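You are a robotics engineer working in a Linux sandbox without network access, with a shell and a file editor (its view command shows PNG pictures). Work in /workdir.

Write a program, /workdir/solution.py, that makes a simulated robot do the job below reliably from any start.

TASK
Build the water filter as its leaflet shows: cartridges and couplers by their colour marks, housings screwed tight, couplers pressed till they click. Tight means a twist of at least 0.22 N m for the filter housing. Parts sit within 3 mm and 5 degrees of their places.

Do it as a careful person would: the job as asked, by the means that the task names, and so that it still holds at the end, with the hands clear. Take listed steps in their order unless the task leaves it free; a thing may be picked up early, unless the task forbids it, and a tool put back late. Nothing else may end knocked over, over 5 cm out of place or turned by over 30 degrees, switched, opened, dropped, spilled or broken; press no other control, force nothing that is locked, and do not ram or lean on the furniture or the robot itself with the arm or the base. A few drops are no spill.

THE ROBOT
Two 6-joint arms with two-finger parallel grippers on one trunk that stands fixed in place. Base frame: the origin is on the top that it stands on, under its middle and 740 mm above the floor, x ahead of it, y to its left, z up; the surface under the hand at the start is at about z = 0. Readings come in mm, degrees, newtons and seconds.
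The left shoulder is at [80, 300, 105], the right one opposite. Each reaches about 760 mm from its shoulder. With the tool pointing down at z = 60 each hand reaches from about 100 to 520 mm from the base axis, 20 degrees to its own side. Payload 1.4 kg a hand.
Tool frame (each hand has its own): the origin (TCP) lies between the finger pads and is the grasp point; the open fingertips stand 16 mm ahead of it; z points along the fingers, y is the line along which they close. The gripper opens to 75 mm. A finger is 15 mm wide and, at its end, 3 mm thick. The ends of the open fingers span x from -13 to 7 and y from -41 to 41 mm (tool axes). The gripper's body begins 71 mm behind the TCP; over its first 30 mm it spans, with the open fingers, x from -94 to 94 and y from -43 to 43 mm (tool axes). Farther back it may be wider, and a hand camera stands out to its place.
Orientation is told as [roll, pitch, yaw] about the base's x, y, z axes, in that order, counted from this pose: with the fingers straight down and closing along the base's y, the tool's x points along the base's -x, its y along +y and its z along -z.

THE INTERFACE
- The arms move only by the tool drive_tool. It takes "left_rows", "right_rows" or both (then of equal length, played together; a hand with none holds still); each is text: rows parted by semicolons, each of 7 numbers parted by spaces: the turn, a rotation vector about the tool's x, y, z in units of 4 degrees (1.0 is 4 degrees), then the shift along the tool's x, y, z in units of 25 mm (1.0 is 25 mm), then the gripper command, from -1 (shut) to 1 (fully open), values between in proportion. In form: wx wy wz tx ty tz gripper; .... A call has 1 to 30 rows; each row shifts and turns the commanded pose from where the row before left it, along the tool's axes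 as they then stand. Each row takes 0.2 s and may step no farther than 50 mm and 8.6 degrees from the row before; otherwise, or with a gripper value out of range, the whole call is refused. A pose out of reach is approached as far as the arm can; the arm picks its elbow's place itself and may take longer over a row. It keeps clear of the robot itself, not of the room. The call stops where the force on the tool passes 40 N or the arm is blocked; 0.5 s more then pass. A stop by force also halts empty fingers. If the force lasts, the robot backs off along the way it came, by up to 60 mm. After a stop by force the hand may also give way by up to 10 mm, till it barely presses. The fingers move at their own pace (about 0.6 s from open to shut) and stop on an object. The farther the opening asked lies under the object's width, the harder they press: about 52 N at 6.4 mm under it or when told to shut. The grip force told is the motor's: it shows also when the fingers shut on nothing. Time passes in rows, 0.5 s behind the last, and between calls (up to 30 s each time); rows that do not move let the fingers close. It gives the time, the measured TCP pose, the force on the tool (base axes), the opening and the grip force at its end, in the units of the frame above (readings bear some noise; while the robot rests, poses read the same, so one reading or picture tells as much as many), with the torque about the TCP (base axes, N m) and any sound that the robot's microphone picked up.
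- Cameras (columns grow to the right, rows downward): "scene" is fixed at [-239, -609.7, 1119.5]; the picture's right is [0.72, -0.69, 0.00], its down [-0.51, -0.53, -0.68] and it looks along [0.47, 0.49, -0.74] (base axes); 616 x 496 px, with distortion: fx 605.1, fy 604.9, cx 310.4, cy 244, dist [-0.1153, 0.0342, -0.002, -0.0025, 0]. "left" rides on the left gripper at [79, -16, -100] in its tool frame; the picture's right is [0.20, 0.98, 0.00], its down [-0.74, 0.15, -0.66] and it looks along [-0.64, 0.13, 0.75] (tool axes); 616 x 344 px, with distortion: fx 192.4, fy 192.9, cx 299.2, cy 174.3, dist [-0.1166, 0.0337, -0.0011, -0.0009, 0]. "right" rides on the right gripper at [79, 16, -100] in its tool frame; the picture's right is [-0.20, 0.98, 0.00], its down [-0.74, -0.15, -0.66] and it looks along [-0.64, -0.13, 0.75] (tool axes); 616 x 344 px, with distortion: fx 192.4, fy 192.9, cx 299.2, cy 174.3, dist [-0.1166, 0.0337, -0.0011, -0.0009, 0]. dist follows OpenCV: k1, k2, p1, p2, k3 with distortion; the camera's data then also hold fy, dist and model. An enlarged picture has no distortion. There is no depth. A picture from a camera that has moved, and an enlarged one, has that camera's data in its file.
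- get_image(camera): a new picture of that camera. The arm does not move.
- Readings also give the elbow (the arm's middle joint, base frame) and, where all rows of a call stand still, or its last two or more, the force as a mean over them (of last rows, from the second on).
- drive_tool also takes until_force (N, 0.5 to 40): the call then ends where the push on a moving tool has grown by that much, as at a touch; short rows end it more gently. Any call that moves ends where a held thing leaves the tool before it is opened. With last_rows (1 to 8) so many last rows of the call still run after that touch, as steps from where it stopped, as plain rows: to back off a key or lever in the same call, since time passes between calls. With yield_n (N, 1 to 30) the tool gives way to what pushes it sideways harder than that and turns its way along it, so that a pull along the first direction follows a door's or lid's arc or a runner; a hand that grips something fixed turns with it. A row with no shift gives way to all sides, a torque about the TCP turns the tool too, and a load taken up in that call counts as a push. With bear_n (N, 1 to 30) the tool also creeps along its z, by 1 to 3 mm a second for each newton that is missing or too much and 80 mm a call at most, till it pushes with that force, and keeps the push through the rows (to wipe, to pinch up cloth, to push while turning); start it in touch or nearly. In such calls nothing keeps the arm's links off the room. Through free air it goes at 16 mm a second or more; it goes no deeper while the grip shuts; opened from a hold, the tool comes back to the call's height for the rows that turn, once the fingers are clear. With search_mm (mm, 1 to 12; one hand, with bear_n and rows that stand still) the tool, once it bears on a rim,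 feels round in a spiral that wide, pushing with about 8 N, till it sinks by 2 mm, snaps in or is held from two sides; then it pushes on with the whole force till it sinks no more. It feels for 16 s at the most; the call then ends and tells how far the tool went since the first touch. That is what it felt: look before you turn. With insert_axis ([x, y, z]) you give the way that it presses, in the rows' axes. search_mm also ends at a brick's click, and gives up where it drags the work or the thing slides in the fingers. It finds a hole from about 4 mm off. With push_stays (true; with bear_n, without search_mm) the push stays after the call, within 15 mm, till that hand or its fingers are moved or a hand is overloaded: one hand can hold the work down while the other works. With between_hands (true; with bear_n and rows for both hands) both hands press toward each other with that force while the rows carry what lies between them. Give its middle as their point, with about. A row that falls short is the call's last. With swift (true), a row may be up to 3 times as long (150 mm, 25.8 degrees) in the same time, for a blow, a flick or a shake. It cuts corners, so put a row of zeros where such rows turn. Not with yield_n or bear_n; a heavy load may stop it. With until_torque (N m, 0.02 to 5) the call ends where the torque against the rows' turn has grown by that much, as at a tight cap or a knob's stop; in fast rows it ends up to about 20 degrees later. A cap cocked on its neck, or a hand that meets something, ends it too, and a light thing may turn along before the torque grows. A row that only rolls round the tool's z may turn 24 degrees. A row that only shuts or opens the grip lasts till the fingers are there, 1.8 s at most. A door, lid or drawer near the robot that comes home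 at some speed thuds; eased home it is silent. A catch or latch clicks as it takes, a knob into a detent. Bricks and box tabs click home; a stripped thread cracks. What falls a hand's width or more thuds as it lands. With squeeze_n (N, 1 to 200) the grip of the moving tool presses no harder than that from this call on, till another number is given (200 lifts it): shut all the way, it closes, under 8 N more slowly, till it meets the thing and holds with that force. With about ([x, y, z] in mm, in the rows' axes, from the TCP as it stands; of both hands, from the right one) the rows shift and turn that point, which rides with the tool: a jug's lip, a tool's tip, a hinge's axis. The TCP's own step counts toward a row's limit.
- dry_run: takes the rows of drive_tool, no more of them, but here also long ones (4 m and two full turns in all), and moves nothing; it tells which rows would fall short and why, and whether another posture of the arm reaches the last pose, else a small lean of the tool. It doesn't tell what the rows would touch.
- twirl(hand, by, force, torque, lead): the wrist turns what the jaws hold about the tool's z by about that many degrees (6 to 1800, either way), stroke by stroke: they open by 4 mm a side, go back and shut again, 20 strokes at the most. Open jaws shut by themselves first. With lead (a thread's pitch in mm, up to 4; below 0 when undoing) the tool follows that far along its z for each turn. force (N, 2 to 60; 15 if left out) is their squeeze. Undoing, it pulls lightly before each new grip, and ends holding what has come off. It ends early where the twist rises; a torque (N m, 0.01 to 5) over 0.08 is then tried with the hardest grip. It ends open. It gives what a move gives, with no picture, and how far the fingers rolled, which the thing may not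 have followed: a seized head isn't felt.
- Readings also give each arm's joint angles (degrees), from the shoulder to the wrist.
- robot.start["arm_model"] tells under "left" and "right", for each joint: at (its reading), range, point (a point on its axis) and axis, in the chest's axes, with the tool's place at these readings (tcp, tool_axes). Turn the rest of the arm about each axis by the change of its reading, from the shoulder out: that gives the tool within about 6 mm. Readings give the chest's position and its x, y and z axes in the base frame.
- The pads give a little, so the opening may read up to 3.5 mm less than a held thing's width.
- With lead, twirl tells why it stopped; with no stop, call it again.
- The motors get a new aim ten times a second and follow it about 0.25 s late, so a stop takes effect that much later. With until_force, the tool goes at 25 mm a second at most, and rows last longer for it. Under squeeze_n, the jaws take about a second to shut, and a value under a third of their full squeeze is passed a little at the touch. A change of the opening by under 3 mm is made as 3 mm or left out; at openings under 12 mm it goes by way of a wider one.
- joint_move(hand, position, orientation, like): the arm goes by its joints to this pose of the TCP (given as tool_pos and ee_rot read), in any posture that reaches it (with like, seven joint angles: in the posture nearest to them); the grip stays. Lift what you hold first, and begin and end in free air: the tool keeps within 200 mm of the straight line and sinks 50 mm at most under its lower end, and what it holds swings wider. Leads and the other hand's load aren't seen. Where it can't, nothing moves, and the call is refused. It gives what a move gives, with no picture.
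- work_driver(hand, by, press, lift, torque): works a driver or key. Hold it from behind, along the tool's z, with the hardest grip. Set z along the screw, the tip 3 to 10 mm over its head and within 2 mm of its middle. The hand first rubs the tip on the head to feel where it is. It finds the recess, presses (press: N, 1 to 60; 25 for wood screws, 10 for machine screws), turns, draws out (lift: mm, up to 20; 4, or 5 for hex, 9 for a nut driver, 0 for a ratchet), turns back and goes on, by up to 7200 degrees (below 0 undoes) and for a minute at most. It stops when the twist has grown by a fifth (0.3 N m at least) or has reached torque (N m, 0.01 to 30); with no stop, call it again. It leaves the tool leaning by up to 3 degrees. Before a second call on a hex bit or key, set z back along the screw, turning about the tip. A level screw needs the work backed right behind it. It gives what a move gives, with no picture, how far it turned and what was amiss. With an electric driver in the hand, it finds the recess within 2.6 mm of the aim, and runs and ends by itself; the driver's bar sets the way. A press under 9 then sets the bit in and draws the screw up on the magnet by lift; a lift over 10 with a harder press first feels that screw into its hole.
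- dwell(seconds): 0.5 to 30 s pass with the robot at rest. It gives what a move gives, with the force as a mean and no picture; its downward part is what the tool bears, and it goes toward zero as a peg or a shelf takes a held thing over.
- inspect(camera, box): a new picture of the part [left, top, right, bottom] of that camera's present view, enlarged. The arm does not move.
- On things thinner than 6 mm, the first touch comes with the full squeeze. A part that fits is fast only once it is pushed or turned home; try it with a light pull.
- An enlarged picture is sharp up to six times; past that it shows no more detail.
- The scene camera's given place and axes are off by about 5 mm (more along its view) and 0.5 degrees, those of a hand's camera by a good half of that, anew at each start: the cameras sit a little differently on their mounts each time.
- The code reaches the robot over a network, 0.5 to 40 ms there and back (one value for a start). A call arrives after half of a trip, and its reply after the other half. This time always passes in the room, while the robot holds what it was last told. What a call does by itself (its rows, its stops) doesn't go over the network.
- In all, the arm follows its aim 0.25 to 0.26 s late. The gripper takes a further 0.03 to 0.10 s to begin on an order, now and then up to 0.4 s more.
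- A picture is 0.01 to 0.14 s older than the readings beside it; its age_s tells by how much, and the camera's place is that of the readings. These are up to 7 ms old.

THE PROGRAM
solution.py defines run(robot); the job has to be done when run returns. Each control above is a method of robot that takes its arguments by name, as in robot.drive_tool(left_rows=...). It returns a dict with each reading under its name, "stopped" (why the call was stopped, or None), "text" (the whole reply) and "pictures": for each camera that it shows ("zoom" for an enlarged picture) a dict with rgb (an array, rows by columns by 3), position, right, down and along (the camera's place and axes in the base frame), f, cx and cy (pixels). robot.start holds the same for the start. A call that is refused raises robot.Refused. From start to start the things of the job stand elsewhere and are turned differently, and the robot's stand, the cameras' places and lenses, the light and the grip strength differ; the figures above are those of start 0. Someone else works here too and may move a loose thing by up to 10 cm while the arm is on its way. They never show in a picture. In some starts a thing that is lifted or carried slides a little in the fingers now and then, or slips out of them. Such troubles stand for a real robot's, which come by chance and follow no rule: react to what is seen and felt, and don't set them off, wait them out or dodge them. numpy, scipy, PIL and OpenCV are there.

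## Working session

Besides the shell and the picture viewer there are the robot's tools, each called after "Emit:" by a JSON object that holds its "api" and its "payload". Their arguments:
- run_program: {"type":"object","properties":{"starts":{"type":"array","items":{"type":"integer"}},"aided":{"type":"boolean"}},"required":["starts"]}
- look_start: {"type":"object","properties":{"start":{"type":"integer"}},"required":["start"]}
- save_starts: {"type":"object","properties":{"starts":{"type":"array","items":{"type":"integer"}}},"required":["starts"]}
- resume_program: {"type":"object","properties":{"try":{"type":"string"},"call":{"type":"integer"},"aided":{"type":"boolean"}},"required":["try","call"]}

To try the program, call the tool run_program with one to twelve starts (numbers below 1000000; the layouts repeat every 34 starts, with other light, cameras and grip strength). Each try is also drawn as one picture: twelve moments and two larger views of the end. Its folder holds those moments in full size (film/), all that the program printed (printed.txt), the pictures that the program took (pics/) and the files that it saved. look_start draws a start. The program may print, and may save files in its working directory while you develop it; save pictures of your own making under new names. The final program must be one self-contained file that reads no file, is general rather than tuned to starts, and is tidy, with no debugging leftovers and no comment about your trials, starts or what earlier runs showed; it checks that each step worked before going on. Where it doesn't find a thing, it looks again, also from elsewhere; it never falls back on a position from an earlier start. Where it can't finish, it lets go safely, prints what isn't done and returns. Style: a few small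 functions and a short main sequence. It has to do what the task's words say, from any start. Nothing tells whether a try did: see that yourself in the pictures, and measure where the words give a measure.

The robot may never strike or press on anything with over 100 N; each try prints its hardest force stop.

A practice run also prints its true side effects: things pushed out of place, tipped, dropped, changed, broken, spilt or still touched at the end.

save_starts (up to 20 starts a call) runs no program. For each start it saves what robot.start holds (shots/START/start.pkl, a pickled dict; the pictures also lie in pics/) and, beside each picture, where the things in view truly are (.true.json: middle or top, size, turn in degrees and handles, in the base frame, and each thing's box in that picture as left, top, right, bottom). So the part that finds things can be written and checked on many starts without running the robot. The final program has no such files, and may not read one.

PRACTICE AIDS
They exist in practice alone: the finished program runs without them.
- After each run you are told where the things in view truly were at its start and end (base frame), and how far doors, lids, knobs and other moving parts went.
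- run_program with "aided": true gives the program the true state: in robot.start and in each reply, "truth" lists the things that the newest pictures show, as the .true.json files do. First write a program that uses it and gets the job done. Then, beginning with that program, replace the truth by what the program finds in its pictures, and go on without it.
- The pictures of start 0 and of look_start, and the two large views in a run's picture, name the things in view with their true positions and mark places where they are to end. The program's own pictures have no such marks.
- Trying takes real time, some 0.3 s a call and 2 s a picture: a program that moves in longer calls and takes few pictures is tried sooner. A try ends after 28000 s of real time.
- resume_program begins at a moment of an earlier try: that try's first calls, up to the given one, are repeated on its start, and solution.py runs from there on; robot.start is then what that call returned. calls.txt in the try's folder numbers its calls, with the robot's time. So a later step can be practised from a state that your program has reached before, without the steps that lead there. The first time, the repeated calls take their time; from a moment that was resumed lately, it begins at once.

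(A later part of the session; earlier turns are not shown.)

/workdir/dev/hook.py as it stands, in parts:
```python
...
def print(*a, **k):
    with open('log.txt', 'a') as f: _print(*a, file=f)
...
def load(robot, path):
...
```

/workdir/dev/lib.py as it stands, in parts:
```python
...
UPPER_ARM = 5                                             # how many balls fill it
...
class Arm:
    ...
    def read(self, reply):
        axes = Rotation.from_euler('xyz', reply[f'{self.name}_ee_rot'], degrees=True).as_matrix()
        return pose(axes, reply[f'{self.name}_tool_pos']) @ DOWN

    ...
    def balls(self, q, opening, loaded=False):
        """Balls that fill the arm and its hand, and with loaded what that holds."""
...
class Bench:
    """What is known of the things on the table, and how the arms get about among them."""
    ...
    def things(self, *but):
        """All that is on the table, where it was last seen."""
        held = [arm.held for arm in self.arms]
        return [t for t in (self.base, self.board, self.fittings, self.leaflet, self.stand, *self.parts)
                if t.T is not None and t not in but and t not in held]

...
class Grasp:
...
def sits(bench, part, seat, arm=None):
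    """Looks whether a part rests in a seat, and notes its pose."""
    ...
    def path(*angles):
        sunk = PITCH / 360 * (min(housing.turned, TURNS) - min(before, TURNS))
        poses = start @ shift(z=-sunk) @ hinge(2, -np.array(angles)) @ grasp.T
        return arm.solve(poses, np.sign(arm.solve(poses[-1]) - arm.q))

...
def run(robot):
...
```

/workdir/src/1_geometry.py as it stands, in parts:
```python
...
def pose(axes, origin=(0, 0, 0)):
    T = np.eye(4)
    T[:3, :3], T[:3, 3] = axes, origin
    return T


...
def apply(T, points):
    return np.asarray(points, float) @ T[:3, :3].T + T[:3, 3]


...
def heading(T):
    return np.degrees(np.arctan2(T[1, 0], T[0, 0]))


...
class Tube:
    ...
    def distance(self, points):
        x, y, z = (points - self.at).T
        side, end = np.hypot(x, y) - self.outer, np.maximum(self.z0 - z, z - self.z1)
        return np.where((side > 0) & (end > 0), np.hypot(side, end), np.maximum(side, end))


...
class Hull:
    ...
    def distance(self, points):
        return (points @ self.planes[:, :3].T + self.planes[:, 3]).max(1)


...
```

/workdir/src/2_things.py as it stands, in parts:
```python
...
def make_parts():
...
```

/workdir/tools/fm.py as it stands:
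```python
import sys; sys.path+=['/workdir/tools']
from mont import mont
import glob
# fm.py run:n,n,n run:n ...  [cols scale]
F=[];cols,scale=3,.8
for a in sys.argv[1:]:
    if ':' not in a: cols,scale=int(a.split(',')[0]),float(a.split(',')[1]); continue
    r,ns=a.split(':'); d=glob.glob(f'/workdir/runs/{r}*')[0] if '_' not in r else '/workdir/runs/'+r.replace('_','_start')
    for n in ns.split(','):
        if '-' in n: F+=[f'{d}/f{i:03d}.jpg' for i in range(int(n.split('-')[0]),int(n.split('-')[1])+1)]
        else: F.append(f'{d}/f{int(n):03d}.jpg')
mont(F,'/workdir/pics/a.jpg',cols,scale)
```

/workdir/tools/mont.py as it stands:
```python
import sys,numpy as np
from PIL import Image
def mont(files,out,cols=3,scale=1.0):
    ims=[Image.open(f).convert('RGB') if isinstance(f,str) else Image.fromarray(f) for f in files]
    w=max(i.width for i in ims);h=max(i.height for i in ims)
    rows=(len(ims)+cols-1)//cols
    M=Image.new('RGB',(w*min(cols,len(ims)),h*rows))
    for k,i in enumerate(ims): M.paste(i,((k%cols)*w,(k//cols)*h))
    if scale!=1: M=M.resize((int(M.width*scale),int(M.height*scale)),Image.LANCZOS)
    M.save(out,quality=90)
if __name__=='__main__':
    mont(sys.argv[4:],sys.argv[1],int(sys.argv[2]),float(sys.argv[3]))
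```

```bash
cd /workdir
cat > tools/lg.sh <<'E'
#!/bin/bash
# lg.sh run start [pattern]
grep -E "${3:-TROUBLE|Stopped|  ! |carry|END}" /workdir/runs/$1_start$2/log.txt | grep -vE 'torque grew|left the tool; the comm.*|heard: snap$' | sed -E 's/ cpu[0-9]+//; s/TROUBLE in [a-z_]+: Trouble/TROUBLE/; s/ < carry$//; s/\[ +/[/g; s/  +/ /g; s/\. / /g' | cut -c1-${W:-170}
E
chmod +x tools/lg.sh; for s in 13 16 33; do echo == $s; tools/lg.sh 045 $s | head -16; done
```

```text
== 13
[271s] carry black ring at [257 120 22.] up=True left h14 tilt 0 cost 7.5 seat
[345s] TROUBLE the black ring does not sit right
[366s] carry black ring at [258 35 22.] up=True left h14 tilt 0 cost 8.0 seat
[440s] carry black ring at [259 -50 22.] up=True left h14 tilt 0 cost 7.5 seat
[499s] TROUBLE the black ring does not sit right
[519s] TROUBLE no black ring can be found and brought to its place < cheapest < install
[519s] TROUBLE no black ring can be found and brought to its place < cheapest < install
[519s] TROUBLE no black ring can be found and brought to its place < cheapest < install
[519s] TROUBLE no black ring can be found and brought to its place < cheapest < install
[519s] TROUBLE no black ring can be found and brought to its place < cheapest < install
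Stopped: no black ring can be found and brought to its place Not done: black ring, black ring, black cartridge, white cartridge, orange cartridge, white housing, white ho
[519s] END [[0.7, 11.4, 0.0], [14.0, 0.0, 0.0], [0.0, 0.0, 15.9]]
== 16
[279s] carry black ring at [253 -182 22.] up=True right h14 tilt 0 cost 6.0 seat
[326s] TROUBLE the black ring is not seen in the hand < see_held < see_held < pick
[349s] carry black ring at [252 -181 22.] up=True right h13 tilt -10 cost 6.7 seat
[480s] TROUBLE the black ring does not sit right
[500s] carry black ring at [257 -96 22.] up=True right h14 tilt 0 cost 8.3 seat
[590s] TROUBLE the black ring does not sit right
[753s] carry black ring at [260 -9 22.] up=True right h14 tilt 0 cost 8.3 seat
[849s] TROUBLE the black ring does not sit right
[1016s] carry black ring at [395 -106 49.] up=True right h14 tilt 30 cost 17.7 seat
[1246s] TROUBLE no black ring can be found and brought to its place < cheapest < install
[1394s] TROUBLE no black ring can be found and brought to its place < cheapest < install
[1540s] TROUBLE no black ring can be found and brought to its place < cheapest < install
[1686s] TROUBLE no black ring can be found and brought to its place < cheapest < install
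[1830s] TROUBLE no black ring can be found and brought to its place < cheapest < install
[1971s] TROUBLE no black ring can be found and brought to its place < cheapest < install
Stopped: no black ring can be found and brought to its place Not done: black ring, black ring, black cartridge, white cartridge, orange cartridge, white housing, white ho
== 33
[274s] carry black ring at [240 238 22.] up=True left h14 tilt 0 cost 7.4 seat
[367s] TROUBLE the black ring does not sit right
[387s] carry black ring at [238 67 22.] up=True left h14 tilt 0 cost 8.1 seat
[455s] TROUBLE the black ring does not sit right
[608s] carry black ring at [239 152 22.] up=True left h16 tilt 0 cost 8.4 seat
[707s] TROUBLE the black ring does not sit right
[862s] TROUBLE no black ring can be found and brought to its place < cheapest < install
[997s] carry black ring at [438 206 55.] up=True left h13 tilt 10 cost 9.3 seat
[1016s] TROUBLE the black ring is no longer in its place < approach < pick
[1173s] TROUBLE no black ring can be found and brought to its place < cheapest < install
[1309s] TROUBLE no black ring can be found and brought to its place < cheapest < install
[1446s] TROUBLE no black ring can be found and brought to its place < cheapest < install
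[1587s] TROUBLE no black ring can be found and brought to its place < cheapest < install
[1722s] TROUBLE no black ring can be found and brought to its place < cheapest < install
[1860s] TROUBLE no black ring can be found and brought to its place < cheapest < install
Stopped: no black ring can be found and brought to its place Not done: black ring, black ring, black cartridge, white cartridge, orange cartridge, white housing, white ho
```

```bash
cd /workdir; for s in 13 16 33; do echo == $s; grep -B4 -A11 'does not sit right' runs/045_start$s/log.txt | grep -vE 'free_hand|find_base|relax' | cut -c1-130 | head -12; done
```

```text
== 13
  f82 black ring n1 s0.20 at [385.   37.   40.1] moved [ 1.7  0.8 -5.8] lean 12.0
  f83 black ring n1 s0.19 at [385.6  36.5  40.6] moved [-0.1  1.3 -5.2] lean 12.8
  f84 black ring n1 s0.25 at [385.5  36.3  41. ] moved [-2.6  0.  -4.8] lean 13.6
    sits black ring False
[345s] TROUBLE in carry: Trouble the black ring does not sit right < carry
  f85 base n34 s0.76 at [388.9  35.2  35.6] moved [-10.    0.5  -1.3] lean 0.9
  f86 base n1 s0.76 at [389.8  34.5  34. ] moved [ 0.9 -0.7 -1.6] lean 0.9
[366s cpu50] install black ring x=0 setbacks=1 state s02 at 365.5
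  f87 black ring n1 s0.27 at [389.   34.   40.6] moved [ 0.9 -1.9 -1.4] lean 0.2
  f88 black ring n1 s0.00 at [389.8  32.5  33.8] moved [ -1.7  -3.5 -14.2] lean 11.1
  f89 black ring n1 s0.29 at [383.3  38.2  45.1] moved [-7.1 -0.1 -2.9] lean 12.8
  f90 black ring n1 s0.27 at [385.6  37.   45.8] moved [-2.4 -2.3 -2.2] lean 12.6
== 16
  f110 black ring n1 s0.47 at [ 388.1 -100.1   52.7] moved [2.4 2.9 2.7] lean 12.5
  f111 black ring n1 s0.44 at [ 388.3 -100.2   53. ] moved [0.3 3.9 2.9] lean 12.2
  f112 black ring n1 s0.51 at [388.4 -99.3  52.6] moved [-1.9  3.9  2.6] lean 11.8
    sits black ring False
[480s] TROUBLE in carry: Trouble the black ring does not sit right < carry
  f113 base n34 s0.65 at [388.1 -99.7  37.9] moved [-12.4 -33.6   1. ] lean 0.9
  f114 base n1 s0.62 at [383.3 -94.7  42.9] moved [-4.8  5.   5. ] lean 0.8
[500s cpu81] install black ring x=0 setbacks=2 state s03 at 499.9
  f115 black ring n1 s0.27 at [387.6 -97.9  45. ] moved [-1.   2.6  3. ] lean 0.4
  f116 black ring n1 s0.26 at [389.8 -96.   42.3] moved [-2.2  4.6 -5.7] lean 12.7
  f117 black ring n1 s0.43 at [388.1 -98.9  47.1] moved [-3.  -0.7 -0.9] lean 13.0
  f118 black ring n1 s0.71 at [383.3 -93.1  55.6] moved [-5.4  4.   7.7] lean 14.4
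== 33
  f81 black ring n1 s0.39 at [458.9 217.   55.1] moved [ 1.4 -1.1  0.9] lean 12.4
  f82 black ring n1 s0.31 at [457.3 217.6  54.8] moved [ 2.2 -1.6  0.6] lean 12.7
  f83 black ring n1 s0.37 at [456.3 212.7  48.3] moved [ 3.5 -5.5 -5.8] lean 13.4
    sits black ring False
[367s] TROUBLE in carry: Trouble the black ring does not sit right < carry
  f84 base n34 s0.65 at [455.1 215.8  34.6] moved [76.5 63.4 -2.2] lean 0.3
  f85 base n1 s0.73 at [455.3 215.8  34.3] moved [ 0.2 -0.  -0.3] lean 0.4
[387s cpu52] install black ring x=0 setbacks=1 state s02 at 387.0
  f86 black ring n1 s0.19 at [465.1 214.1  49.2] moved [11.1  0.1  7.2] lean 0.3
  f87 black ring n1 s0.14 at [459.4 214.1  55.6] moved [ 8.6 -0.   7.6] lean 13.0
  f88 black ring n1 s0.17 at [459.3 210.8  56.7] moved [ 7.6 -0.9  8.7] lean 13.0
  f89 black ring n1 s0.22 at [460.6 214.2  57. ] moved [6.5 3.5 9. ] lean 12.9
```

```bash
cd /workdir; grep -B12 'f82 black' runs/045_start13/log.txt | head -4| cut -c1-130;  grep -E 'f7[5-9] |f80' runs/045_start13/log.txt| cut -c1-130; grep -E 'f8[7-9] |f9[0-7] ' runs/045_start13/log.txt | cut -c1-100; python3 tools/fm.py 045_13:74,76,87 045_16:102,104,118 045_33:73,75,86 3,0.8
```

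```text
     settle 1.4 1 miss [ 0.2  0.4  1.1  0.3 -0.5  0.5]
  f73 held black ring s0.66 change [-0.2 -0.  -0.  -0.   0.   0. ] opening 4.1
  f74 base s0.67 change [-0.2 -0.3 -1.9 -0.3  0.2 -0.1]
     settle 1.0 2 miss [ 0.2 -0.1  1.4  0.  -0.5  0.5]
  f75 base s0.71 change [ 1.5  1.9 -2.1 -0.2  1.3  0.5]
  f76 black ring n1 s0.00 at [385.8  39.4  36.8] moved [ 0.3  0.9 -3. ] lean 1.1
  f77 black ring n1 s0.00 at [384.8  38.9  33.2] moved [ -4.2   0.3 -12.5] lean 13.9
  f78 black ring n1 s0.40 at [385.1  36.   38.4] moved [-2.9 -5.  -7.4] lean 13.9
  f79 black ring n1 s0.00 at [385.9  37.6  32.2] moved [  0.3  -4.2 -13.6] lean 12.9
  f80 black ring n1 s0.32 at [384.7  35.9  40.8] moved [ 1.4 -5.  -5.1] lean 12.2
  f87 black ring n1 s0.27 at [389.   34.   40.6] moved [ 0.9 -1.9 -1.4] lean 0.2
  f88 black ring n1 s0.00 at [389.8  32.5  33.8] moved [ -1.7  -3.5 -14.2] lean 11.1
  f89 black ring n1 s0.29 at [383.3  38.2  45.1] moved [-7.1 -0.1 -2.9] lean 12.8
  f90 black ring n1 s0.27 at [385.6  37.   45.8] moved [-2.4 -2.3 -2.2] lean 12.6
  f91 black ring n1 s0.43 at [386.1  36.9  50.2] moved [ 0.4 -1.4  2.2] lean 12.8
  f92 black ring n1 s0.41 at [385.7  38.2  50.9] moved [0.9 2.3 2.9] lean 12.6
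  f93 black ring n1 s0.26 at [388.1  37.   42.7] moved [ 2.3  3.4 -5.2] lean 12.5
  f94 black ring n1 s0.00 at [391.   34.3  34.9] moved [  2.8   1.7 -13.1] lean 11.7
  f95 black ring n1 s0.00 at [391.8  32.3  30.9] moved [  1.3  -1.3 -17. ] lean 10.9
  f96 black ring n1 s0.42 at [385.8  37.1  50.4] moved [-0.3  0.2  0.3] lean 12.5
  f97 black ring n1 s0.22 at [389.5  33.6  39.8] moved [ 3.4 -3.3 -2.2] lean 0.1
```

View /workdir/pics/a.jpg

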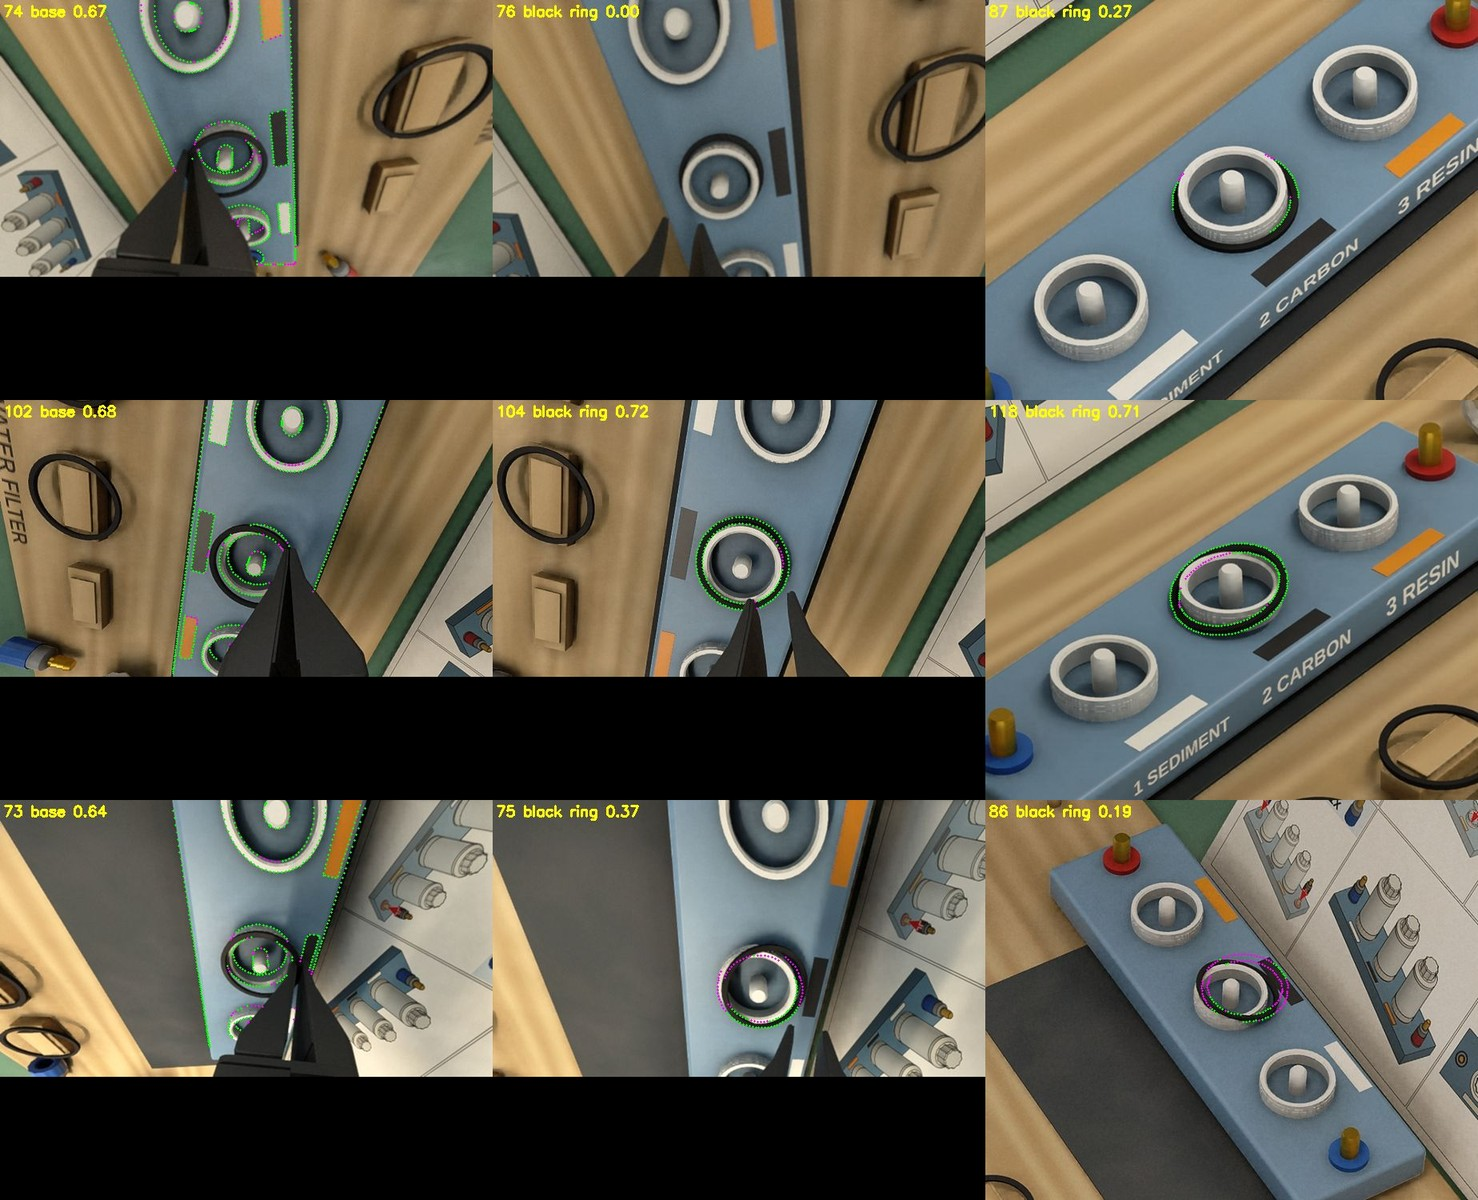

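```bash
cd /workdir; for s in 12 26 30; do echo == $s; tools/lg.sh 045 $s | awk '/coupler/||p{p=1;print}' | uniq -f1 | head -22; done; echo == 31; tools/lg.sh 045 31 | awk '/housing/||p{p=1;print}' | uniq -f1| head -20; echo == 7;  tools/lg.sh 045 7 | tail -4 | uniq -f1
```

```text
== 12
[1430s] carry blue coupler at [195 -311 12.] up=False right h17 tilt 60 cost 4.9 seat
[1510s] TROUBLE the blue coupler does not sit right
[1524s] TROUBLE no blue coupler can be found and brought to its place < cheapest < install
Stopped: no blue coupler can be found and brought to its place Not done: blue coupler, red coupler
[1524s] END [[0.2, 11.8, 0.0], [13.6, 0.0, 0.0], [0.0, 0.0, 12.8]]
== 26
[1752s] carry blue coupler at [163 10 12.] up=False right h46 tilt -90 cost 6.8 -> table [301 -155 21.] up=False
[1821s] carry blue coupler at [275 -158 20.] up=False left h51 tilt 50 cost 2.4 seat
[1934s] TROUBLE the blue coupler is no longer in its place < approach < press
Stopped: the blue coupler is no longer in its place Not done: blue coupler, red coupler
[2169s] END [[0.8, 11.7, 0.0], [14.3, 0.0, 0.0], [0.0, 0.0, 14.9]]
== 30
[1530s] carry blue coupler at [224 -171 22.] up=False left h49 tilt 60 cost 4.5 seat
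 ! left 1568.7 aim-q [-0.63 3.25 0.21 -2.51 1.44 -0.8 ] F [-0.5, -0.7, 3.4] left hand out of reach, approached as far as the arm can: row 2 (row 2: the arm would meet the
 ! left 1570.9 aim-q [-0.07 2.06 -0.02 -4.56 2.08 0.06] F [-0.2, 0.1, 0.3] left hand out of reach, approached as far as the arm can: row 4 (row 4: the arm would meet the 
 ! left 1572.0 aim-q [-0.03 3.06 -0.06 -6.81 3.21 0.49] F [-0.3, 2.5, -1.4] left hand out of reach, approached as far as the arm can: row 3 (row 3: the arm would meet the
 ! refused left it found no way there; nothing moved
[1572s] TROUBLE in carry: Refused it found no way there; nothing moved < _answer < call < jump < jump < send < send < nudge < nudge < settle < settle < approach < pick
 ! short left q [11.69 7.12 39.09 39.66 97.17 -17.24] aim-q [-0.64 -4.43 6.55 -4.64 -1 1.59] goal [-10.45 -6.26 38.93 27.84 89.03 0.9 ] 45
[1584s] TROUBLE the left arm was stopped: it fell short < check < sweep < travel < park < free_hand
[1597s] carry blue coupler at [224 -171 21.] up=False left h17 tilt 60 cost 6.5 seat
[1704s] TROUBLE the blue coupler does not sit right
[1767s] carry red coupler at [184 135 14.] up=False left h47 tilt 70 cost 6.0 seat
 ! short left q [35.93 10.06 114.63 60.29 81.98 31.09] aim-q [-0.36 7.11 3.52 0.43 -1.05 -0.81] goal [35.55 18.26 118.25 60.38 80.78 30.2 ] 6
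[1789s] TROUBLE the left arm was stopped: it fell short < check < settle < settle < approach < pick
[1811s] carry red coupler at [184 135 14.] up=False left h47 tilt 70 cost 6.8 seat
 ! short left q [35.94 10.73 114.32 59.22 82.11 30.76] aim-q [-0.46 6.77 3.47 1.31 -1.14 -0.8 ] goal [35.54 18.46 117.93 60.53 80.89 29.93] 6
[1848s] TROUBLE the left arm was stopped: it fell short < check < settle < settle < approach < pick
[1870s] carry red coupler at [184 135 14.] up=False left h47 tilt 70 cost 7.6 seat
 ! short left q [36.17 12.37 114.75 60.42 81.78 31.22] aim-q [-0.16 6.78 3.21 0.52 -1.14 0.77] goal [35.6 18.52 117.58 60.42 80.65 31.92] 6
[1905s] TROUBLE the left arm was stopped: it fell short < check < settle < settle < approach < pick
[1929s] carry red coupler at [184 135 14.] up=False left h47 tilt 70 cost 8.8 seat
[1971s] TROUBLE the red coupler is not seen in the hand < see_held < see_held < pick
[1996s] carry red coupler at [184 132 14.] up=False left h49 tilt 60 cost 10.0 seat
== 31
[880s] carry white housing at [476 -248 73.] up=True right h68 tilt 40 cost 2.5 seat
[1161s] carry white housing at [298 -226 38.] up=False right h95 tilt -60 cost 4.0 seat
[1430s] TROUBLE no white housing can be found and brought to its place < cheapest < install
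Stopped: no white housing can be found and brought to its place Not done: white housing, blue coupler, red coupler
[1442s] END [[0.1, 11.0, 0.0], [11.0, 0.9, 0.0], [0.0, 0.0, 11.7]]
== 7
[543s] TROUBLE no black cartridge can be found and brought to its place < cheapest < install
Stopped: no black cartridge can be found and brought to its place Not done: black cartridge, white cartridge, orange cartridge, white housing, white housing, white housin
[543s] END [[0.5, 13.2, 0.0], [13.8, 0.0, 0.0], [0.0, 0.9, 13.5]]
```

```bash
cd /workdir; f(){ sed -E 's/\[ +/[/g; s/  +/ /g; s/\. / /g' | cut -c1-140; }; echo 12; awk '/^\[1430s/,/^\[1524s.*TROUBLE/' runs/045_start12/log.txt | grep -v 'free_hand' | f | tail -24; echo 26;  awk '/^\[19[0-3].*press/,/^\[2[01]/' runs/045_start26/log.txt | grep -v 'free_hand' | f | head -14; grep -B4 -m1 'press' runs/045_start26/log.txt | f; echo 31; grep -E 'white housing n' runs/045_start31/log.txt | awk '$7<-330 || $8<-330' | f | tail -22
```

```text
12
 f260 base s0.35 change [1.8 10.5 2.3 1.1 -0.2 0.7]
 settle 9.7 1 miss [-0.1 -0.4 0.3 -0.1 -0.7 0.8]
 f261 held blue coupler s0.32 change [-0.3 0.3 0.1 0 0 -0 ] opening 22.6
 f262 base s0.41 change [-0.9 -11.3 0.3 -0.2 -0.1 -0.7]
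 settle 11.4 2 miss [-0.2 -0 -0.3 -0.2 -0.3 0.7]
 f263 held blue coupler s0.33 change [0.2 -0.2 -0 -0 0 0 ] opening 22.6
 f264 base s0.34 change [0.7 11 0.7 0.7 -0.2 0.7]
 settle 11.4 3 miss [0.2 -0.6 -0.1 -0.1 -0.5 0.4]
 relax slip_on t=1504.5 p [422.6 -263 61.3] F [1.4, 2.9, 5.6] M [-0.12, 0.07, -0.03] open 22.6 35.8 lead [-0.99 1.39 1.75 2.53 1.99 0.91]
 f265 base s0.43 change [-1.2 -9.8 0.2 -0 -0.1 -0.5]
 f266 blue coupler n1 s0.06 at [417.6 -269 65.8] moved [-0.8 -0 -6.5] lean 0.0
 sits blue coupler False
[1510s] TROUBLE in carry: Trouble the blue coupler does not sit right < carry
[1524s cpu115] find_base 
 f267 base n34 s0.61 at [404.3 -121.7 88.6] moved [-15.9 -86.8 -2.3] lean 0.4
 f268 base n1 s0.60 at [403.7 -121 89 ] moved [-0.5 0.7 0.4] lean 0.3
[1524s cpu116] install blue coupler x=-148 setbacks=1 state s12 at 1523.9
 f269 blue coupler n1 s0.04 at [425.7 -272.1 79.3] moved [5.7 -5.4 7.4] lean 0.0
 sits blue coupler False
 f270 red coupler n1 s0.67 at [165.4 102.7 9.6] moved [0.5 -1.6 -2.7] lean 90.1
[1524s cpu116] survey ['blue coupler']
 f271 blue coupler n1 s0.47 at [526.2 -220.3 19.4] moved [-0.1 -0.1 -0.3] lean 89.8
 f272 blue coupler n25 s0.47 at [525.5 -219.1 20.7] moved [-0.8 1 -14.7] lean 89.7
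[1524s] TROUBLE in install: Trouble no blue coupler can be found and brought to its place < cheapest < install
26
[1924s cpu146] press 
 f354 blue coupler n1 s0.00 at [394.1 314.4 71.9] moved [0 0 0.] lean 0.0
[1934s] TROUBLE in press: Trouble the blue coupler is no longer in its place < approach < press
[1955s cpu146] find_base 
 f355 base n34 s0.63 at [390.7 162.3 94.2] moved [-12.7 53 3.3] lean 0.2
 f356 base n1 s0.60 at [389.3 160.6 95.4] moved [-1.4 -1.7 1.3] lean 0.3
[1955s cpu148] install blue coupler x=-148 setbacks=1 state s11 at 1955.3
 f357 blue coupler n1 s0.44 at [394.3 312.9 72.5] moved [-0.3 0 0.6] lean 0.1
 sits blue coupler True
[1955s cpu148] press 
 f358 blue coupler n1 s0.00 at [394.6 312.9 71.9] moved [0 0 0.] lean 0.0
[1976s] TROUBLE in press: Trouble the blue coupler is no longer in its place < approach < press
[1998s cpu148] find_base 
 f359 base n34 s0.62 at [390.7 162.2 94.2] moved [-12.8 52.9 3.3] lean 0.2
 relax slip_on t=1918.1 p [388.6 319.5 98.6] F [-2.2, 5.0, 11.7] M [0.08, 0.23, 0.01] open 10.8 36.9 lead [0.44 1.64 2.07 -2.26 1.23 -1.17]
 f352 base s0.54 change [0.2 0.2 0.7 0.1 0.2 0 ]
 f353 blue coupler n1 s0.52 at [394.4 314.5 73.2] moved [0.2 0.1 0.4] lean 0.5
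 sits blue coupler True
[1924s cpu146] press 
31
```

```bash
cd /workdir; python3 tools/fm.py 045_12:261,262,264 045_26:354 2,0.9; grep -E 'white housing n1 ' runs/045_start31/log.txt | sed -E 's/\[ +/[/g; s/  +/ /g; s/\. / /g' | awk '{gsub(/\[/,"",$7); if ($8<-325) print}' | cut -c1-90 | tail -12; grep -E '^\[' runs/045_start31/log.txt | grep -v free_h | awk '/\[880s/,/\[1430s/' | cut -c1-110; grep -B8 -m1 'short left q .35' runs/045_start30/log.txt | cut -c1-150
```

```text
f24 white housing n1 s0.69 at 400.4 -380.6 35 ] moved [-0.1 -0.3 0.2] lean 89.7
f60 white housing n1 s0.70 at 400 -380.3 36.5] moved [0.5 -0.2 -1.3] lean 89.8
f87 white housing n1 s0.07 at 395.9 -388.2 37.4] moved [-3.7 -8.2 -0.1] lean 91.1
f273 white housing n1 s0.42 at 681.2 -691.6 37.6] moved [4.7 -9.2 1.2] lean 89.0
[880s cpu149] carry white housing at [ 476. -248.   73.] up=True right h68 tilt 40 cost 2.5 seat
[945s cpu153] screw 
[1094s cpu153] install white housing x=-85 setbacks=0 state s08 at 1094.1
[1094s cpu154] survey ['white housing']
[1161s cpu179] carry white housing at [ 298. -226.   38.] up=False right h95 tilt -60 cost 4.0 seat
[1281s cpu184] screw 
[1430s cpu185] install white housing x=85 setbacks=0 state s09 at 1429.8
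```

View /workdir/pics/a.jpg

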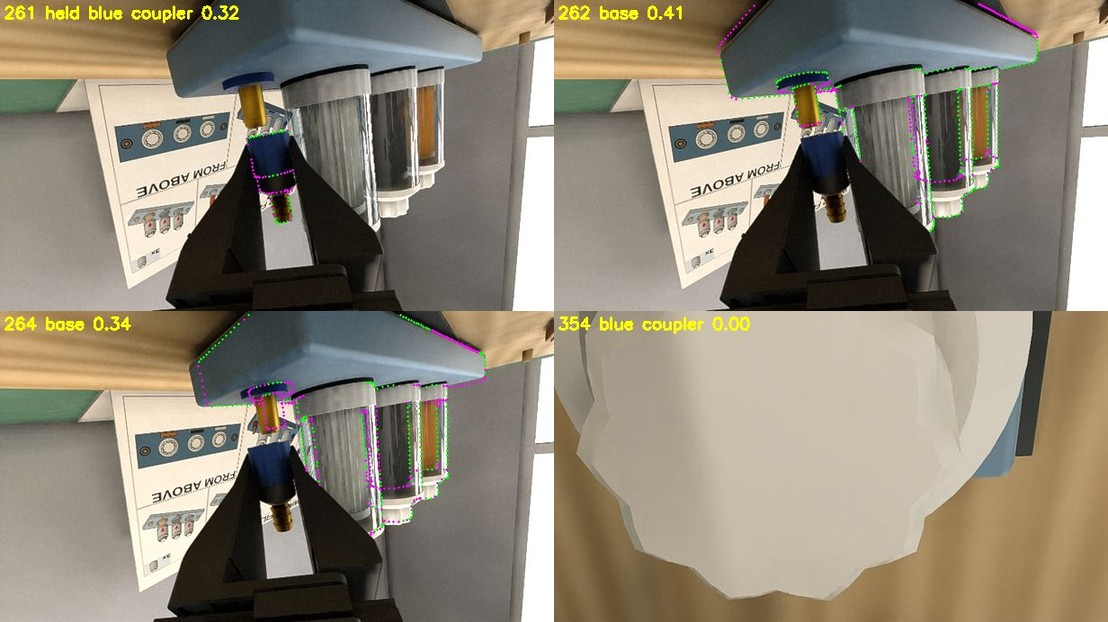

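```bash
cd /workdir/dev; cat > t2.py <<'E'
from undump import *
P=make_parts()
for d in sorted(glob.glob('/workdir/runs/04[45]_*'),key=lambda d:int(d.split('start')[1])):
    S=[pickle.load(open(f,'rb')) for f in sorted(glob.glob(d+'/s??.pkl'))]
    B=inv(S[0]['T'][1]); out=[]
    log=open(d+'/log.txt').read()
    first=[(m[1],np.array(m[2].split(),float)) for m in re.finditer(r'carry (\w+ \w+) at \[(.*?)\] up=False',log)]
    for i in range(3,11):
        T=S[0]['T'][4+i]
        if T is None or T[2,2]>.9: continue
        c=apply(B@T,P[i].middle); ax=(B@T)[:3,2]; tr=[]
        for s in S[1:8]:
            if s['seat'][i] is None and s['T'][4+i] is not None:
                e=apply(B@s['T'][4+i],P[i].middle)-c
                tr.append('?' if s['flags'][i][0] else f'{e[0]:.0f},{e[1]:.0f}' if norm(e[:2])>8 else '')
        tr=[t for k,t in enumerate(tr) if t and (k==0 or t!=tr[k-1])]
        if P[i].kind=='housing' or tr: out.append(f"{P[i].kind[:3]}({c[0]:.0f},{c[1]:.0f},{c[2]:.0f}|{np.degrees(np.arctan2(ax[1],ax[0])):.0f})"+'>'.join(tr[:1]+tr[1:][-1:]))
    print(d.split('start')[1],' '.join(out))
E
python3 t2.py
```

```text
0 hou(296,175,35|136) hou(357,26,38|75)-50,13
0 hou(296,175,35|136) hou(357,26,38|75)-50,13
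1 hou(332,78,38|-83)47,6 hou(287,-76,38|-159)-15,40
2 hou(267,-62,38|100) hou(372,27,38|-116) hou(263,107,38|-144)
3 hou(369,-7,38|-121)-34,20 hou(268,82,38|104)-46,-11 hou(208,-87,38|-3)
5 hou(356,22,38|-69) hou(299,-76,38|-32)-301,96 hou(297,132,37|70)
6 hou(225,69,38|71) hou(387,16,37|-167) hou(301,-92,38|-147)
7 hou(381,87,38|-121) hou(294,-41,38|26) hou(280,152,37|-136)11,-12>12,-12
12 hou(324,-146,37|81)21,-4 hou(340,15,38|-84)-51,-5
13 hou(239,51,38|96)-40,-5>-39,-5
16 hou(266,-76,38|-179) hou(315,69,38|36) hou(451,35,38|-10)
17 hou(290,-79,38|-19) hou(264,172,36|-56) hou(336,27,39|-54)
21 hou(297,-92,38|154)? hou(360,110,38|-2) hou(277,196,29|5)
23 hou(328,62,38|84) hou(263,182,34|24) hou(296,-92,38|31)
26 hou(300,-3,38|77) hou(195,84,38|69) hou(226,-72,38|137)
30 hou(387,24,38|-99) hou(273,-47,38|-170) hou(280,171,36|-112)
31 hou(380,36,38|-30) hou(271,-98,38|-125)-42,30>-43,30
33 hou(264,144,38|-173)6,-51 hou(356,-14,38|-37)
```

```bash
cd /workdir; ls runs/045_start31/film | head -20; python3 - <<'E'
import sys,glob; sys.path.append('tools')
from mont import mont
a=sorted(glob.glob('runs/045_start31/film/*.png')); b=sorted(glob.glob('runs/045_start7/film/*.png'))
mont([a[0],a[3],a[4],b[0],b[6],b[11]],'pics/a.jpg',3,.85)
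E
```

```text
00_0s.png
01_38s.png
02_94s.png
03_158s.png
04_243s.png
05_338s.png
06_531s.png
07_725s.png
08_951s.png
09_1116s.png
10_1307s.png
11_1459s.png
```

View /workdir/pics/a.jpg

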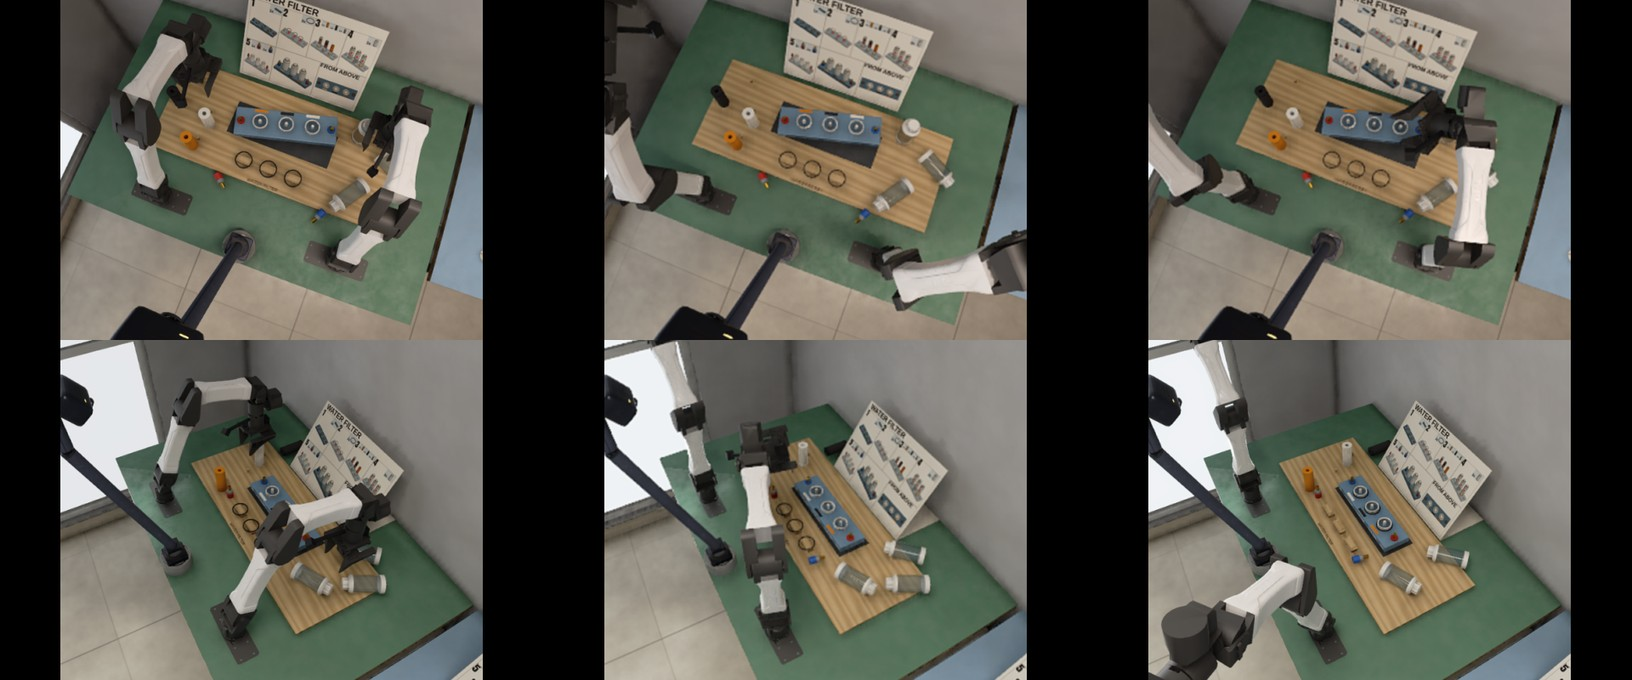

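```bash
cd /workdir
awk '/^\[1767s.*carry/,/^\[1789s\] TROUBLE/' runs/045_start30/log.txt | cut -c1-150;  awk '/^\[1929s.*carry/,/Stopped/' runs/045_start30/log.txt | grep -E 'TROUBLE|held|carry|Stopped|!' | cut -c1-130 | head -22; grep -B5 -m1 'blue coupler does not sit' runs/045_start30/log.txt | cut -c1-130; for s in 0 17 21 23; do echo == $s; tools/lg.sh 045 $s 'TROUBLE|  ! '; done; grep -h 'screw turned' runs/045*/log.txt | awk '{printf $3" "}'
```

```text
[1767s cpu108] carry red coupler at [184. 135.  14.] up=False left h47 tilt 70 cost 6.0 seat
  f288 red coupler n1 s0.62 at [181.2 135.7  15.3] moved [-3.1  1.1  1.6] lean 84.6
     settle 13.8 4 miss [ 5.4 -4.   6.9 -1.4 -1.7  0.5]
  f289 red coupler n1 s0.60 at [181.2 136.   14.7] moved [ 0.   0.3 -0.6] lean 85.8
   ! short left q [ 35.93  10.06 114.63  60.29  81.98  31.09] aim-q [-0.36  7.11  3.52  0.43 -1.05 -0.81] goal [ 35.55  18.26 118.25  60.38  80.78  30
[1789s] TROUBLE in carry: Trouble the left arm was stopped: it fell short < check < settle < settle < approach < pick < carry
[1929s cpu120] carry red coupler at [184. 135.  14.] up=False left h47 tilt 70 cost 8.8 seat
  f305 held lost, opening 0.2
[1971s] TROUBLE in carry: Trouble the red coupler is not seen in the hand < see_held < see_held < pick < carry
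[1996s cpu126] carry red coupler at [184. 132.  14.] up=False left h49 tilt 60 cost 10.0 seat
   ! short left q [37.27 23.12 96.63 77.14 78.85 20.66] aim-q [-1.75  6.44  4.33  0.28 -1.02 -0.63] goal [ 35.47  30.53 101.42  77
[2023s] TROUBLE in carry: Trouble the left arm was stopped: it fell short < check < settle < settle < approach < pick < carry
[2046s cpu130] carry red coupler at [184. 132.  14.] up=False left h17 tilt 60 cost 9.6 seat
  f316 held red coupler s0.41 change [ 0.2 -0.7  0.2 -0.   0.   0. ] opening 22.6
  f317 held red coupler s0.38 change [-0.2  0.1  0.1 -0.   0.   0. ] opening 22.6
  f319 held red coupler s0.36 change [-0.6  0.5  0.4  0.  -0.  -0. ] opening 22.6
  f321 held red coupler s0.34 change [-0.2 -0.5  0.3 -0.   0.   0. ] opening 22.6
  f323 held red coupler s0.33 change [-0.1  0.2  0.4 -0.   0.   0. ] opening 22.6
[2142s] TROUBLE in carry: Trouble the red coupler does not sit right < carry
Stopped: the red coupler does not sit right. Not done: red coupler
     settle 1.2 5 miss [ 0.2  0.   0.7  1.   0.9 -2.5]
   relax slip_on t=1699.0 p [387.3 164.2  65.1] F [-3.5, 7.2, 10.3] M [0.31, 0.09, 0.04] open 22.5 35.6 lead [ 0.9   2.16  1.39 -1
  f280 base s0.33 change [  6.9 -11.8  -2.5  -0.9  -2.4   0.5]
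  f281 blue coupler n1 s0.37 at [389.2 158.2  72.4] moved [-3.3 13.4  5.5] lean 2.1
    sits blue coupler False
[1704s] TROUBLE in carry: Trouble the blue coupler does not sit right < carry
== 0
 ! short right q [-10.69 -3.43 35.34 33.54 91.73 1 ] aim-q [1.19 -2.77 5.55 -2.31 -0.53 -0.22] goal [-9.55 -6.25 41.08 31.1 90.97 0.88] 47
[1216s] TROUBLE the right arm was stopped: it fell short < check < sweep < swing < travel < approach < pick
== 17
 ! short left q [23.49 -20.18 159.06 25.79 60 97.35] aim-q [1.31 2.37 2.02 -6.5 1.19 1.87] goal [24.94 -17.4 161.12 19.18 61.34 99.4 ] 4
[1612s] TROUBLE the left arm was stopped: it fell short < check < settle < settle < approach < pick
 ! left 1661.9 aim-q [1.19 2.09 1.71 -4.01 -0.11 1.04] F [-0.7, 0.0, 0.0] stops so far: 1, the hardest at 40 N | stopped in row 5 (left hand): the force on the tool passe
[1662s] TROUBLE the left arm was stopped: stopped in row 5 (left hand): the force on the tool passed its limit at 40 N (the readings are from after the stop); the command
 ! right 1840.4 aim-q [0.16 5.03 3.46 3.53 4.63 -0.04] F [1.3, 0.5, 19.1] heard: snap | stops so far: 1, the hardest at 40 N
== 21
[698s] TROUBLE the white housing is no longer in its place < approach < pick
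 ! short right q [-51.19 -4.2 32.97 33.73 89.24 0.92] aim-q [-0.07 -2.26 5.7 -2.49 -0.36 -0.07] goal [-9.55 -6.56 38.9 31.1 89 0.89] 47
[1059s] TROUBLE the right arm was stopped: it fell short < check < sweep < swing < travel < approach < pick
[1592s] TROUBLE the white housing is no longer in its place < approach < screw < screw
== 23
728 753 791 746 734 733 741 732 750 763 739 0 750 729 727 729 734 729 726 754 735 726 753 736 
```

```bash
cd /workdir; grep -B6 'TROUBLE' runs/045_start17/log.txt | grep -v '^\[.*TROUBLE\|free_h\|  !' | cut -c1-140; grep -B3 'TROUBLE' runs/045_start21/log.txt | grep '  f' | cut -c1-120; python3 - <<'E'
import re,subprocess
l=open('runs/045_start17/log.txt').read().split('TROUBLE')
n=[re.findall(r'  f(\d+) ',x)[-1] for x in l[:2]]
l=open('runs/045_start21/log.txt').read().split('TROUBLE')
m=[re.findall(r'  f(\d+) ',x)[-1] for x in l[:3]]
subprocess.run(['python3','tools/fm.py','045_30:288,289',f'045_17:{n[0]},{n[1]}',f'045_21:{m[0]},{m[2]}','3,0.8'])
E
```

```text
[1596s cpu90] install red coupler x=148 setbacks=0 state s11 at 1595.6
[1596s cpu90] carry red coupler at [182.  93.  13.] up=False left h49 tilt 60 cost 4.8 seat
  f265 red coupler n1 s0.55 at [180.7  94.   11. ] moved [-1.6  1.2 -1.5] lean 91.7
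     settle 17.7 0 miss [-1.4  1.3 -5.9  0.5  0.8 -0.1]
  f266 red coupler n1 s0.61 at [180.7  94.6  10.9] moved [-0.   0.5 -0.1] lean 92.0
--
  f269 red coupler n1 s0.55 at [182.1  93.5  13.9] moved [ 1.3 -1.1  3. ] lean 89.1
[1634s cpu93] carry red coupler at [182.  93.  13.] up=False left h49 tilt 60 cost 5.9 seat
  f270 red coupler n1 s0.56 at [182.   94.6  10.9] moved [-0.4  1.8 -1.6] lean 91.4
     settle 19.2 0 miss [-0.5  2.3 -4.   0.7  0.6  0.2]
  f271 red coupler n1 s0.61 at [180.5  94.3  10.5] moved [-1.5 -0.4 -0.4] lean 92.2
  f198 white housing n1 s0.14 at [ 280.6 -254.5   23.4] moved [-12.2 -11.1 -14.2] lean 92.6
  f199 white housing n25 s0.15 at [ 254.9 -279.9   73.5] moved [-38.  -36.4   0.6] lean 88.8
  f241 red coupler n1 s0.60 at [192.6 156.9  11.3] moved [ 0.5  0.8 -1.2] lean 89.3
  f300 white housing n1 s0.14 at [486.8  42.4 114.5] moved [-1.5 15.9  0.2] lean 0.9
```

View /workdir/pics/a.jpg

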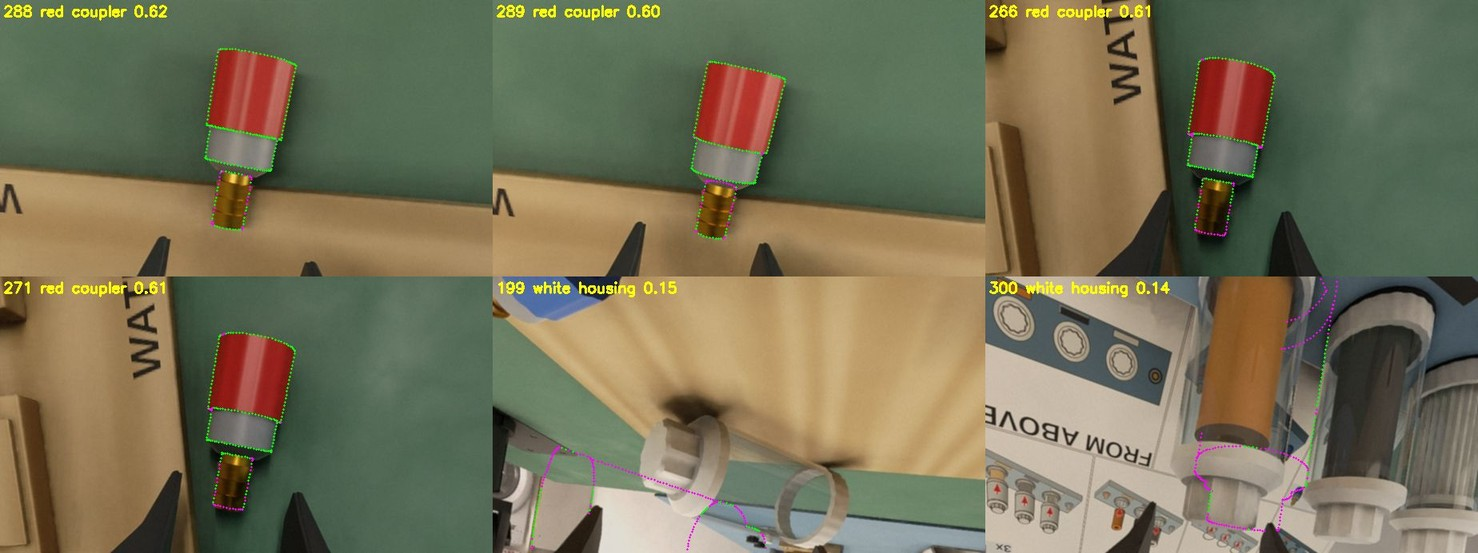

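```bash
cd /workdir/dev; cat > state.py <<'E'
from undump import *
class R: pass
def bench(run,s,name):
    r=R(); r.start=pickle.load(open(f'/workdir/shots/{s%34}/start.pkl','rb')); b=Bench(r)
    st=pickle.load(open(f'/workdir/runs/{run}_start{s}/{name}.pkl','rb'))
    for a,x,pk in zip(b.arms,st['arms'],st['parked']):
        a.errors,a.lens,a.aim,a.width,a.lag,a.mount=x[:6]; a.q=a.aim; a.T=a.pose(a.q); a.parked=pk
    b.scene.T,b.scene.fix=st['scene'][:2]; b.marks=st['marks']
    for t,T in zip((b.base,b.board,b.fittings,b.leaflet,*b.parts),st['T']): t.T=T
    for p,x,f in zip(b.parts,st['seat'],st['flags']): p.seat,(p.lost,p.fast)=x,f
    return b
def near(b,a,q,opening,n=4):
    B=a.balls(np.array(q,float),opening); out=[]
    for t in b.things():
        d=t.distance(B[:-UPPER_ARM,:3])-B[:-UPPER_ARM,3]; i=d.argmin(); out.append((round(d[i]),t.name,i-len(B),B[i].round()))
    own=cdist(B[:-14,:3],B[-12:,:3])-B[:-14,3:]-B[-12:,3]; i,j=np.unravel_index(own.argmin(),own.shape)
    print('TCP',a.pose(np.array(q,float))[:3,3].round(),'z',a.pose(np.array(q,float))[:3,2],'own',own.min().round(),i-len(B),j-12,B[i].round())
    for o in sorted(out,key=lambda o:o[0])[:n]: print('   ',o)
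E
cat > t3.py <<'E'
from state import *
b=bench('045',30,'s12'); near(b,b.arms[0],[35.93,10.06,114.63,60.29,81.98,31.09],35); near(b,b.arms[0],[37.27,23.12,96.63,77.14,78.85,20.66],35)
b=bench('045',17,'s11'); near(b,b.arms[0],[23.49,-20.18,159.06,25.79,60,97.35],35)
b=bench('045',7,'s04'); p=b.parts[4]; print(p.centre,p.T[:3,2],b.leaflet.T[:3,3],heading(b.leaflet.T))
E
python3 t3.py; grep -E 'short left|! left' ../runs/045_start30/log.txt | head -3 | cut -c1-250
```

```text
TCP [217. 123.  44.] z [-0.17 -0.05 -0.98] own -1.0 -19 -6 [289. 127. 200.  44.]
    (10, 'red coupler', np.int64(-50), array([213., 141.,  30.,   2.]))
    (18, 'board', np.int64(-49), array([220., 141.,  29.,   2.]))
    (18, 'fittings', np.int64(-44), array([239., 141.,  45.,   4.]))
    (38, 'base', np.int64(-34), array([309., 141.,  90.,  12.]))
TCP [225. 108.  68.] z [-0.36  0.03 -0.93] own -6.0 -19 -6 [325.  91. 207.  44.]
    (14, 'white housing', np.int64(-31), array([335., 113., 116.,  17.]))
    (24, 'white cartridge', np.int64(-31), array([335., 113., 116.,  17.]))
    (27, 'fittings', np.int64(-49), array([228., 126.,  52.,   2.]))
    (34, 'red coupler', np.int64(-50), array([222., 127.,  55.,   2.]))
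TCP [178. 124.  22.] z [ 0.04 -0.55 -0.83] own 5.0 -19 -6 [185. 250. 137.  44.]
    (1, 'red coupler', np.int64(-67), array([194., 108.,  16.,   2.]))
    (4, 'board', np.int64(-64), array([199., 123.,  16.,   3.]))
    (30, 'fittings', np.int64(-53), array([211., 169.,  56.,  14.]))
    (31, 'stand', np.int64(-19), array([185., 250., 137.,  44.]))
[589.02 306.88  19.63] [ 1.    0.04 -0.01] [538.22  22.1    4.11] -89.46120323465989
   ! left 947.0 aim-q [-20.58  10.33 -14.19  17.72 -73.53 -79.9 ] F [-2.6, 8.8, -0.2] stopped in row 6 (left hand): the torque grew by the amount asked; the commanded pose is now the measured one
   ! left 1185.2 aim-q [ 0.14 -0.35  0.25  0.08 -0.59 -0.09] F [-0.4, -0.1, -0.1] stopped in row 1 (left hand): the held thing left the tool; the commanded pose is now the measured one
   ! left 1243.9 aim-q [ 0.06 -0.3   0.11  0.05 -0.35 -0.01] F [0.4, -0.1, 0.5] stopped in row 1 (left hand): the held thing left the tool; the commanded pose is now the measured one
```

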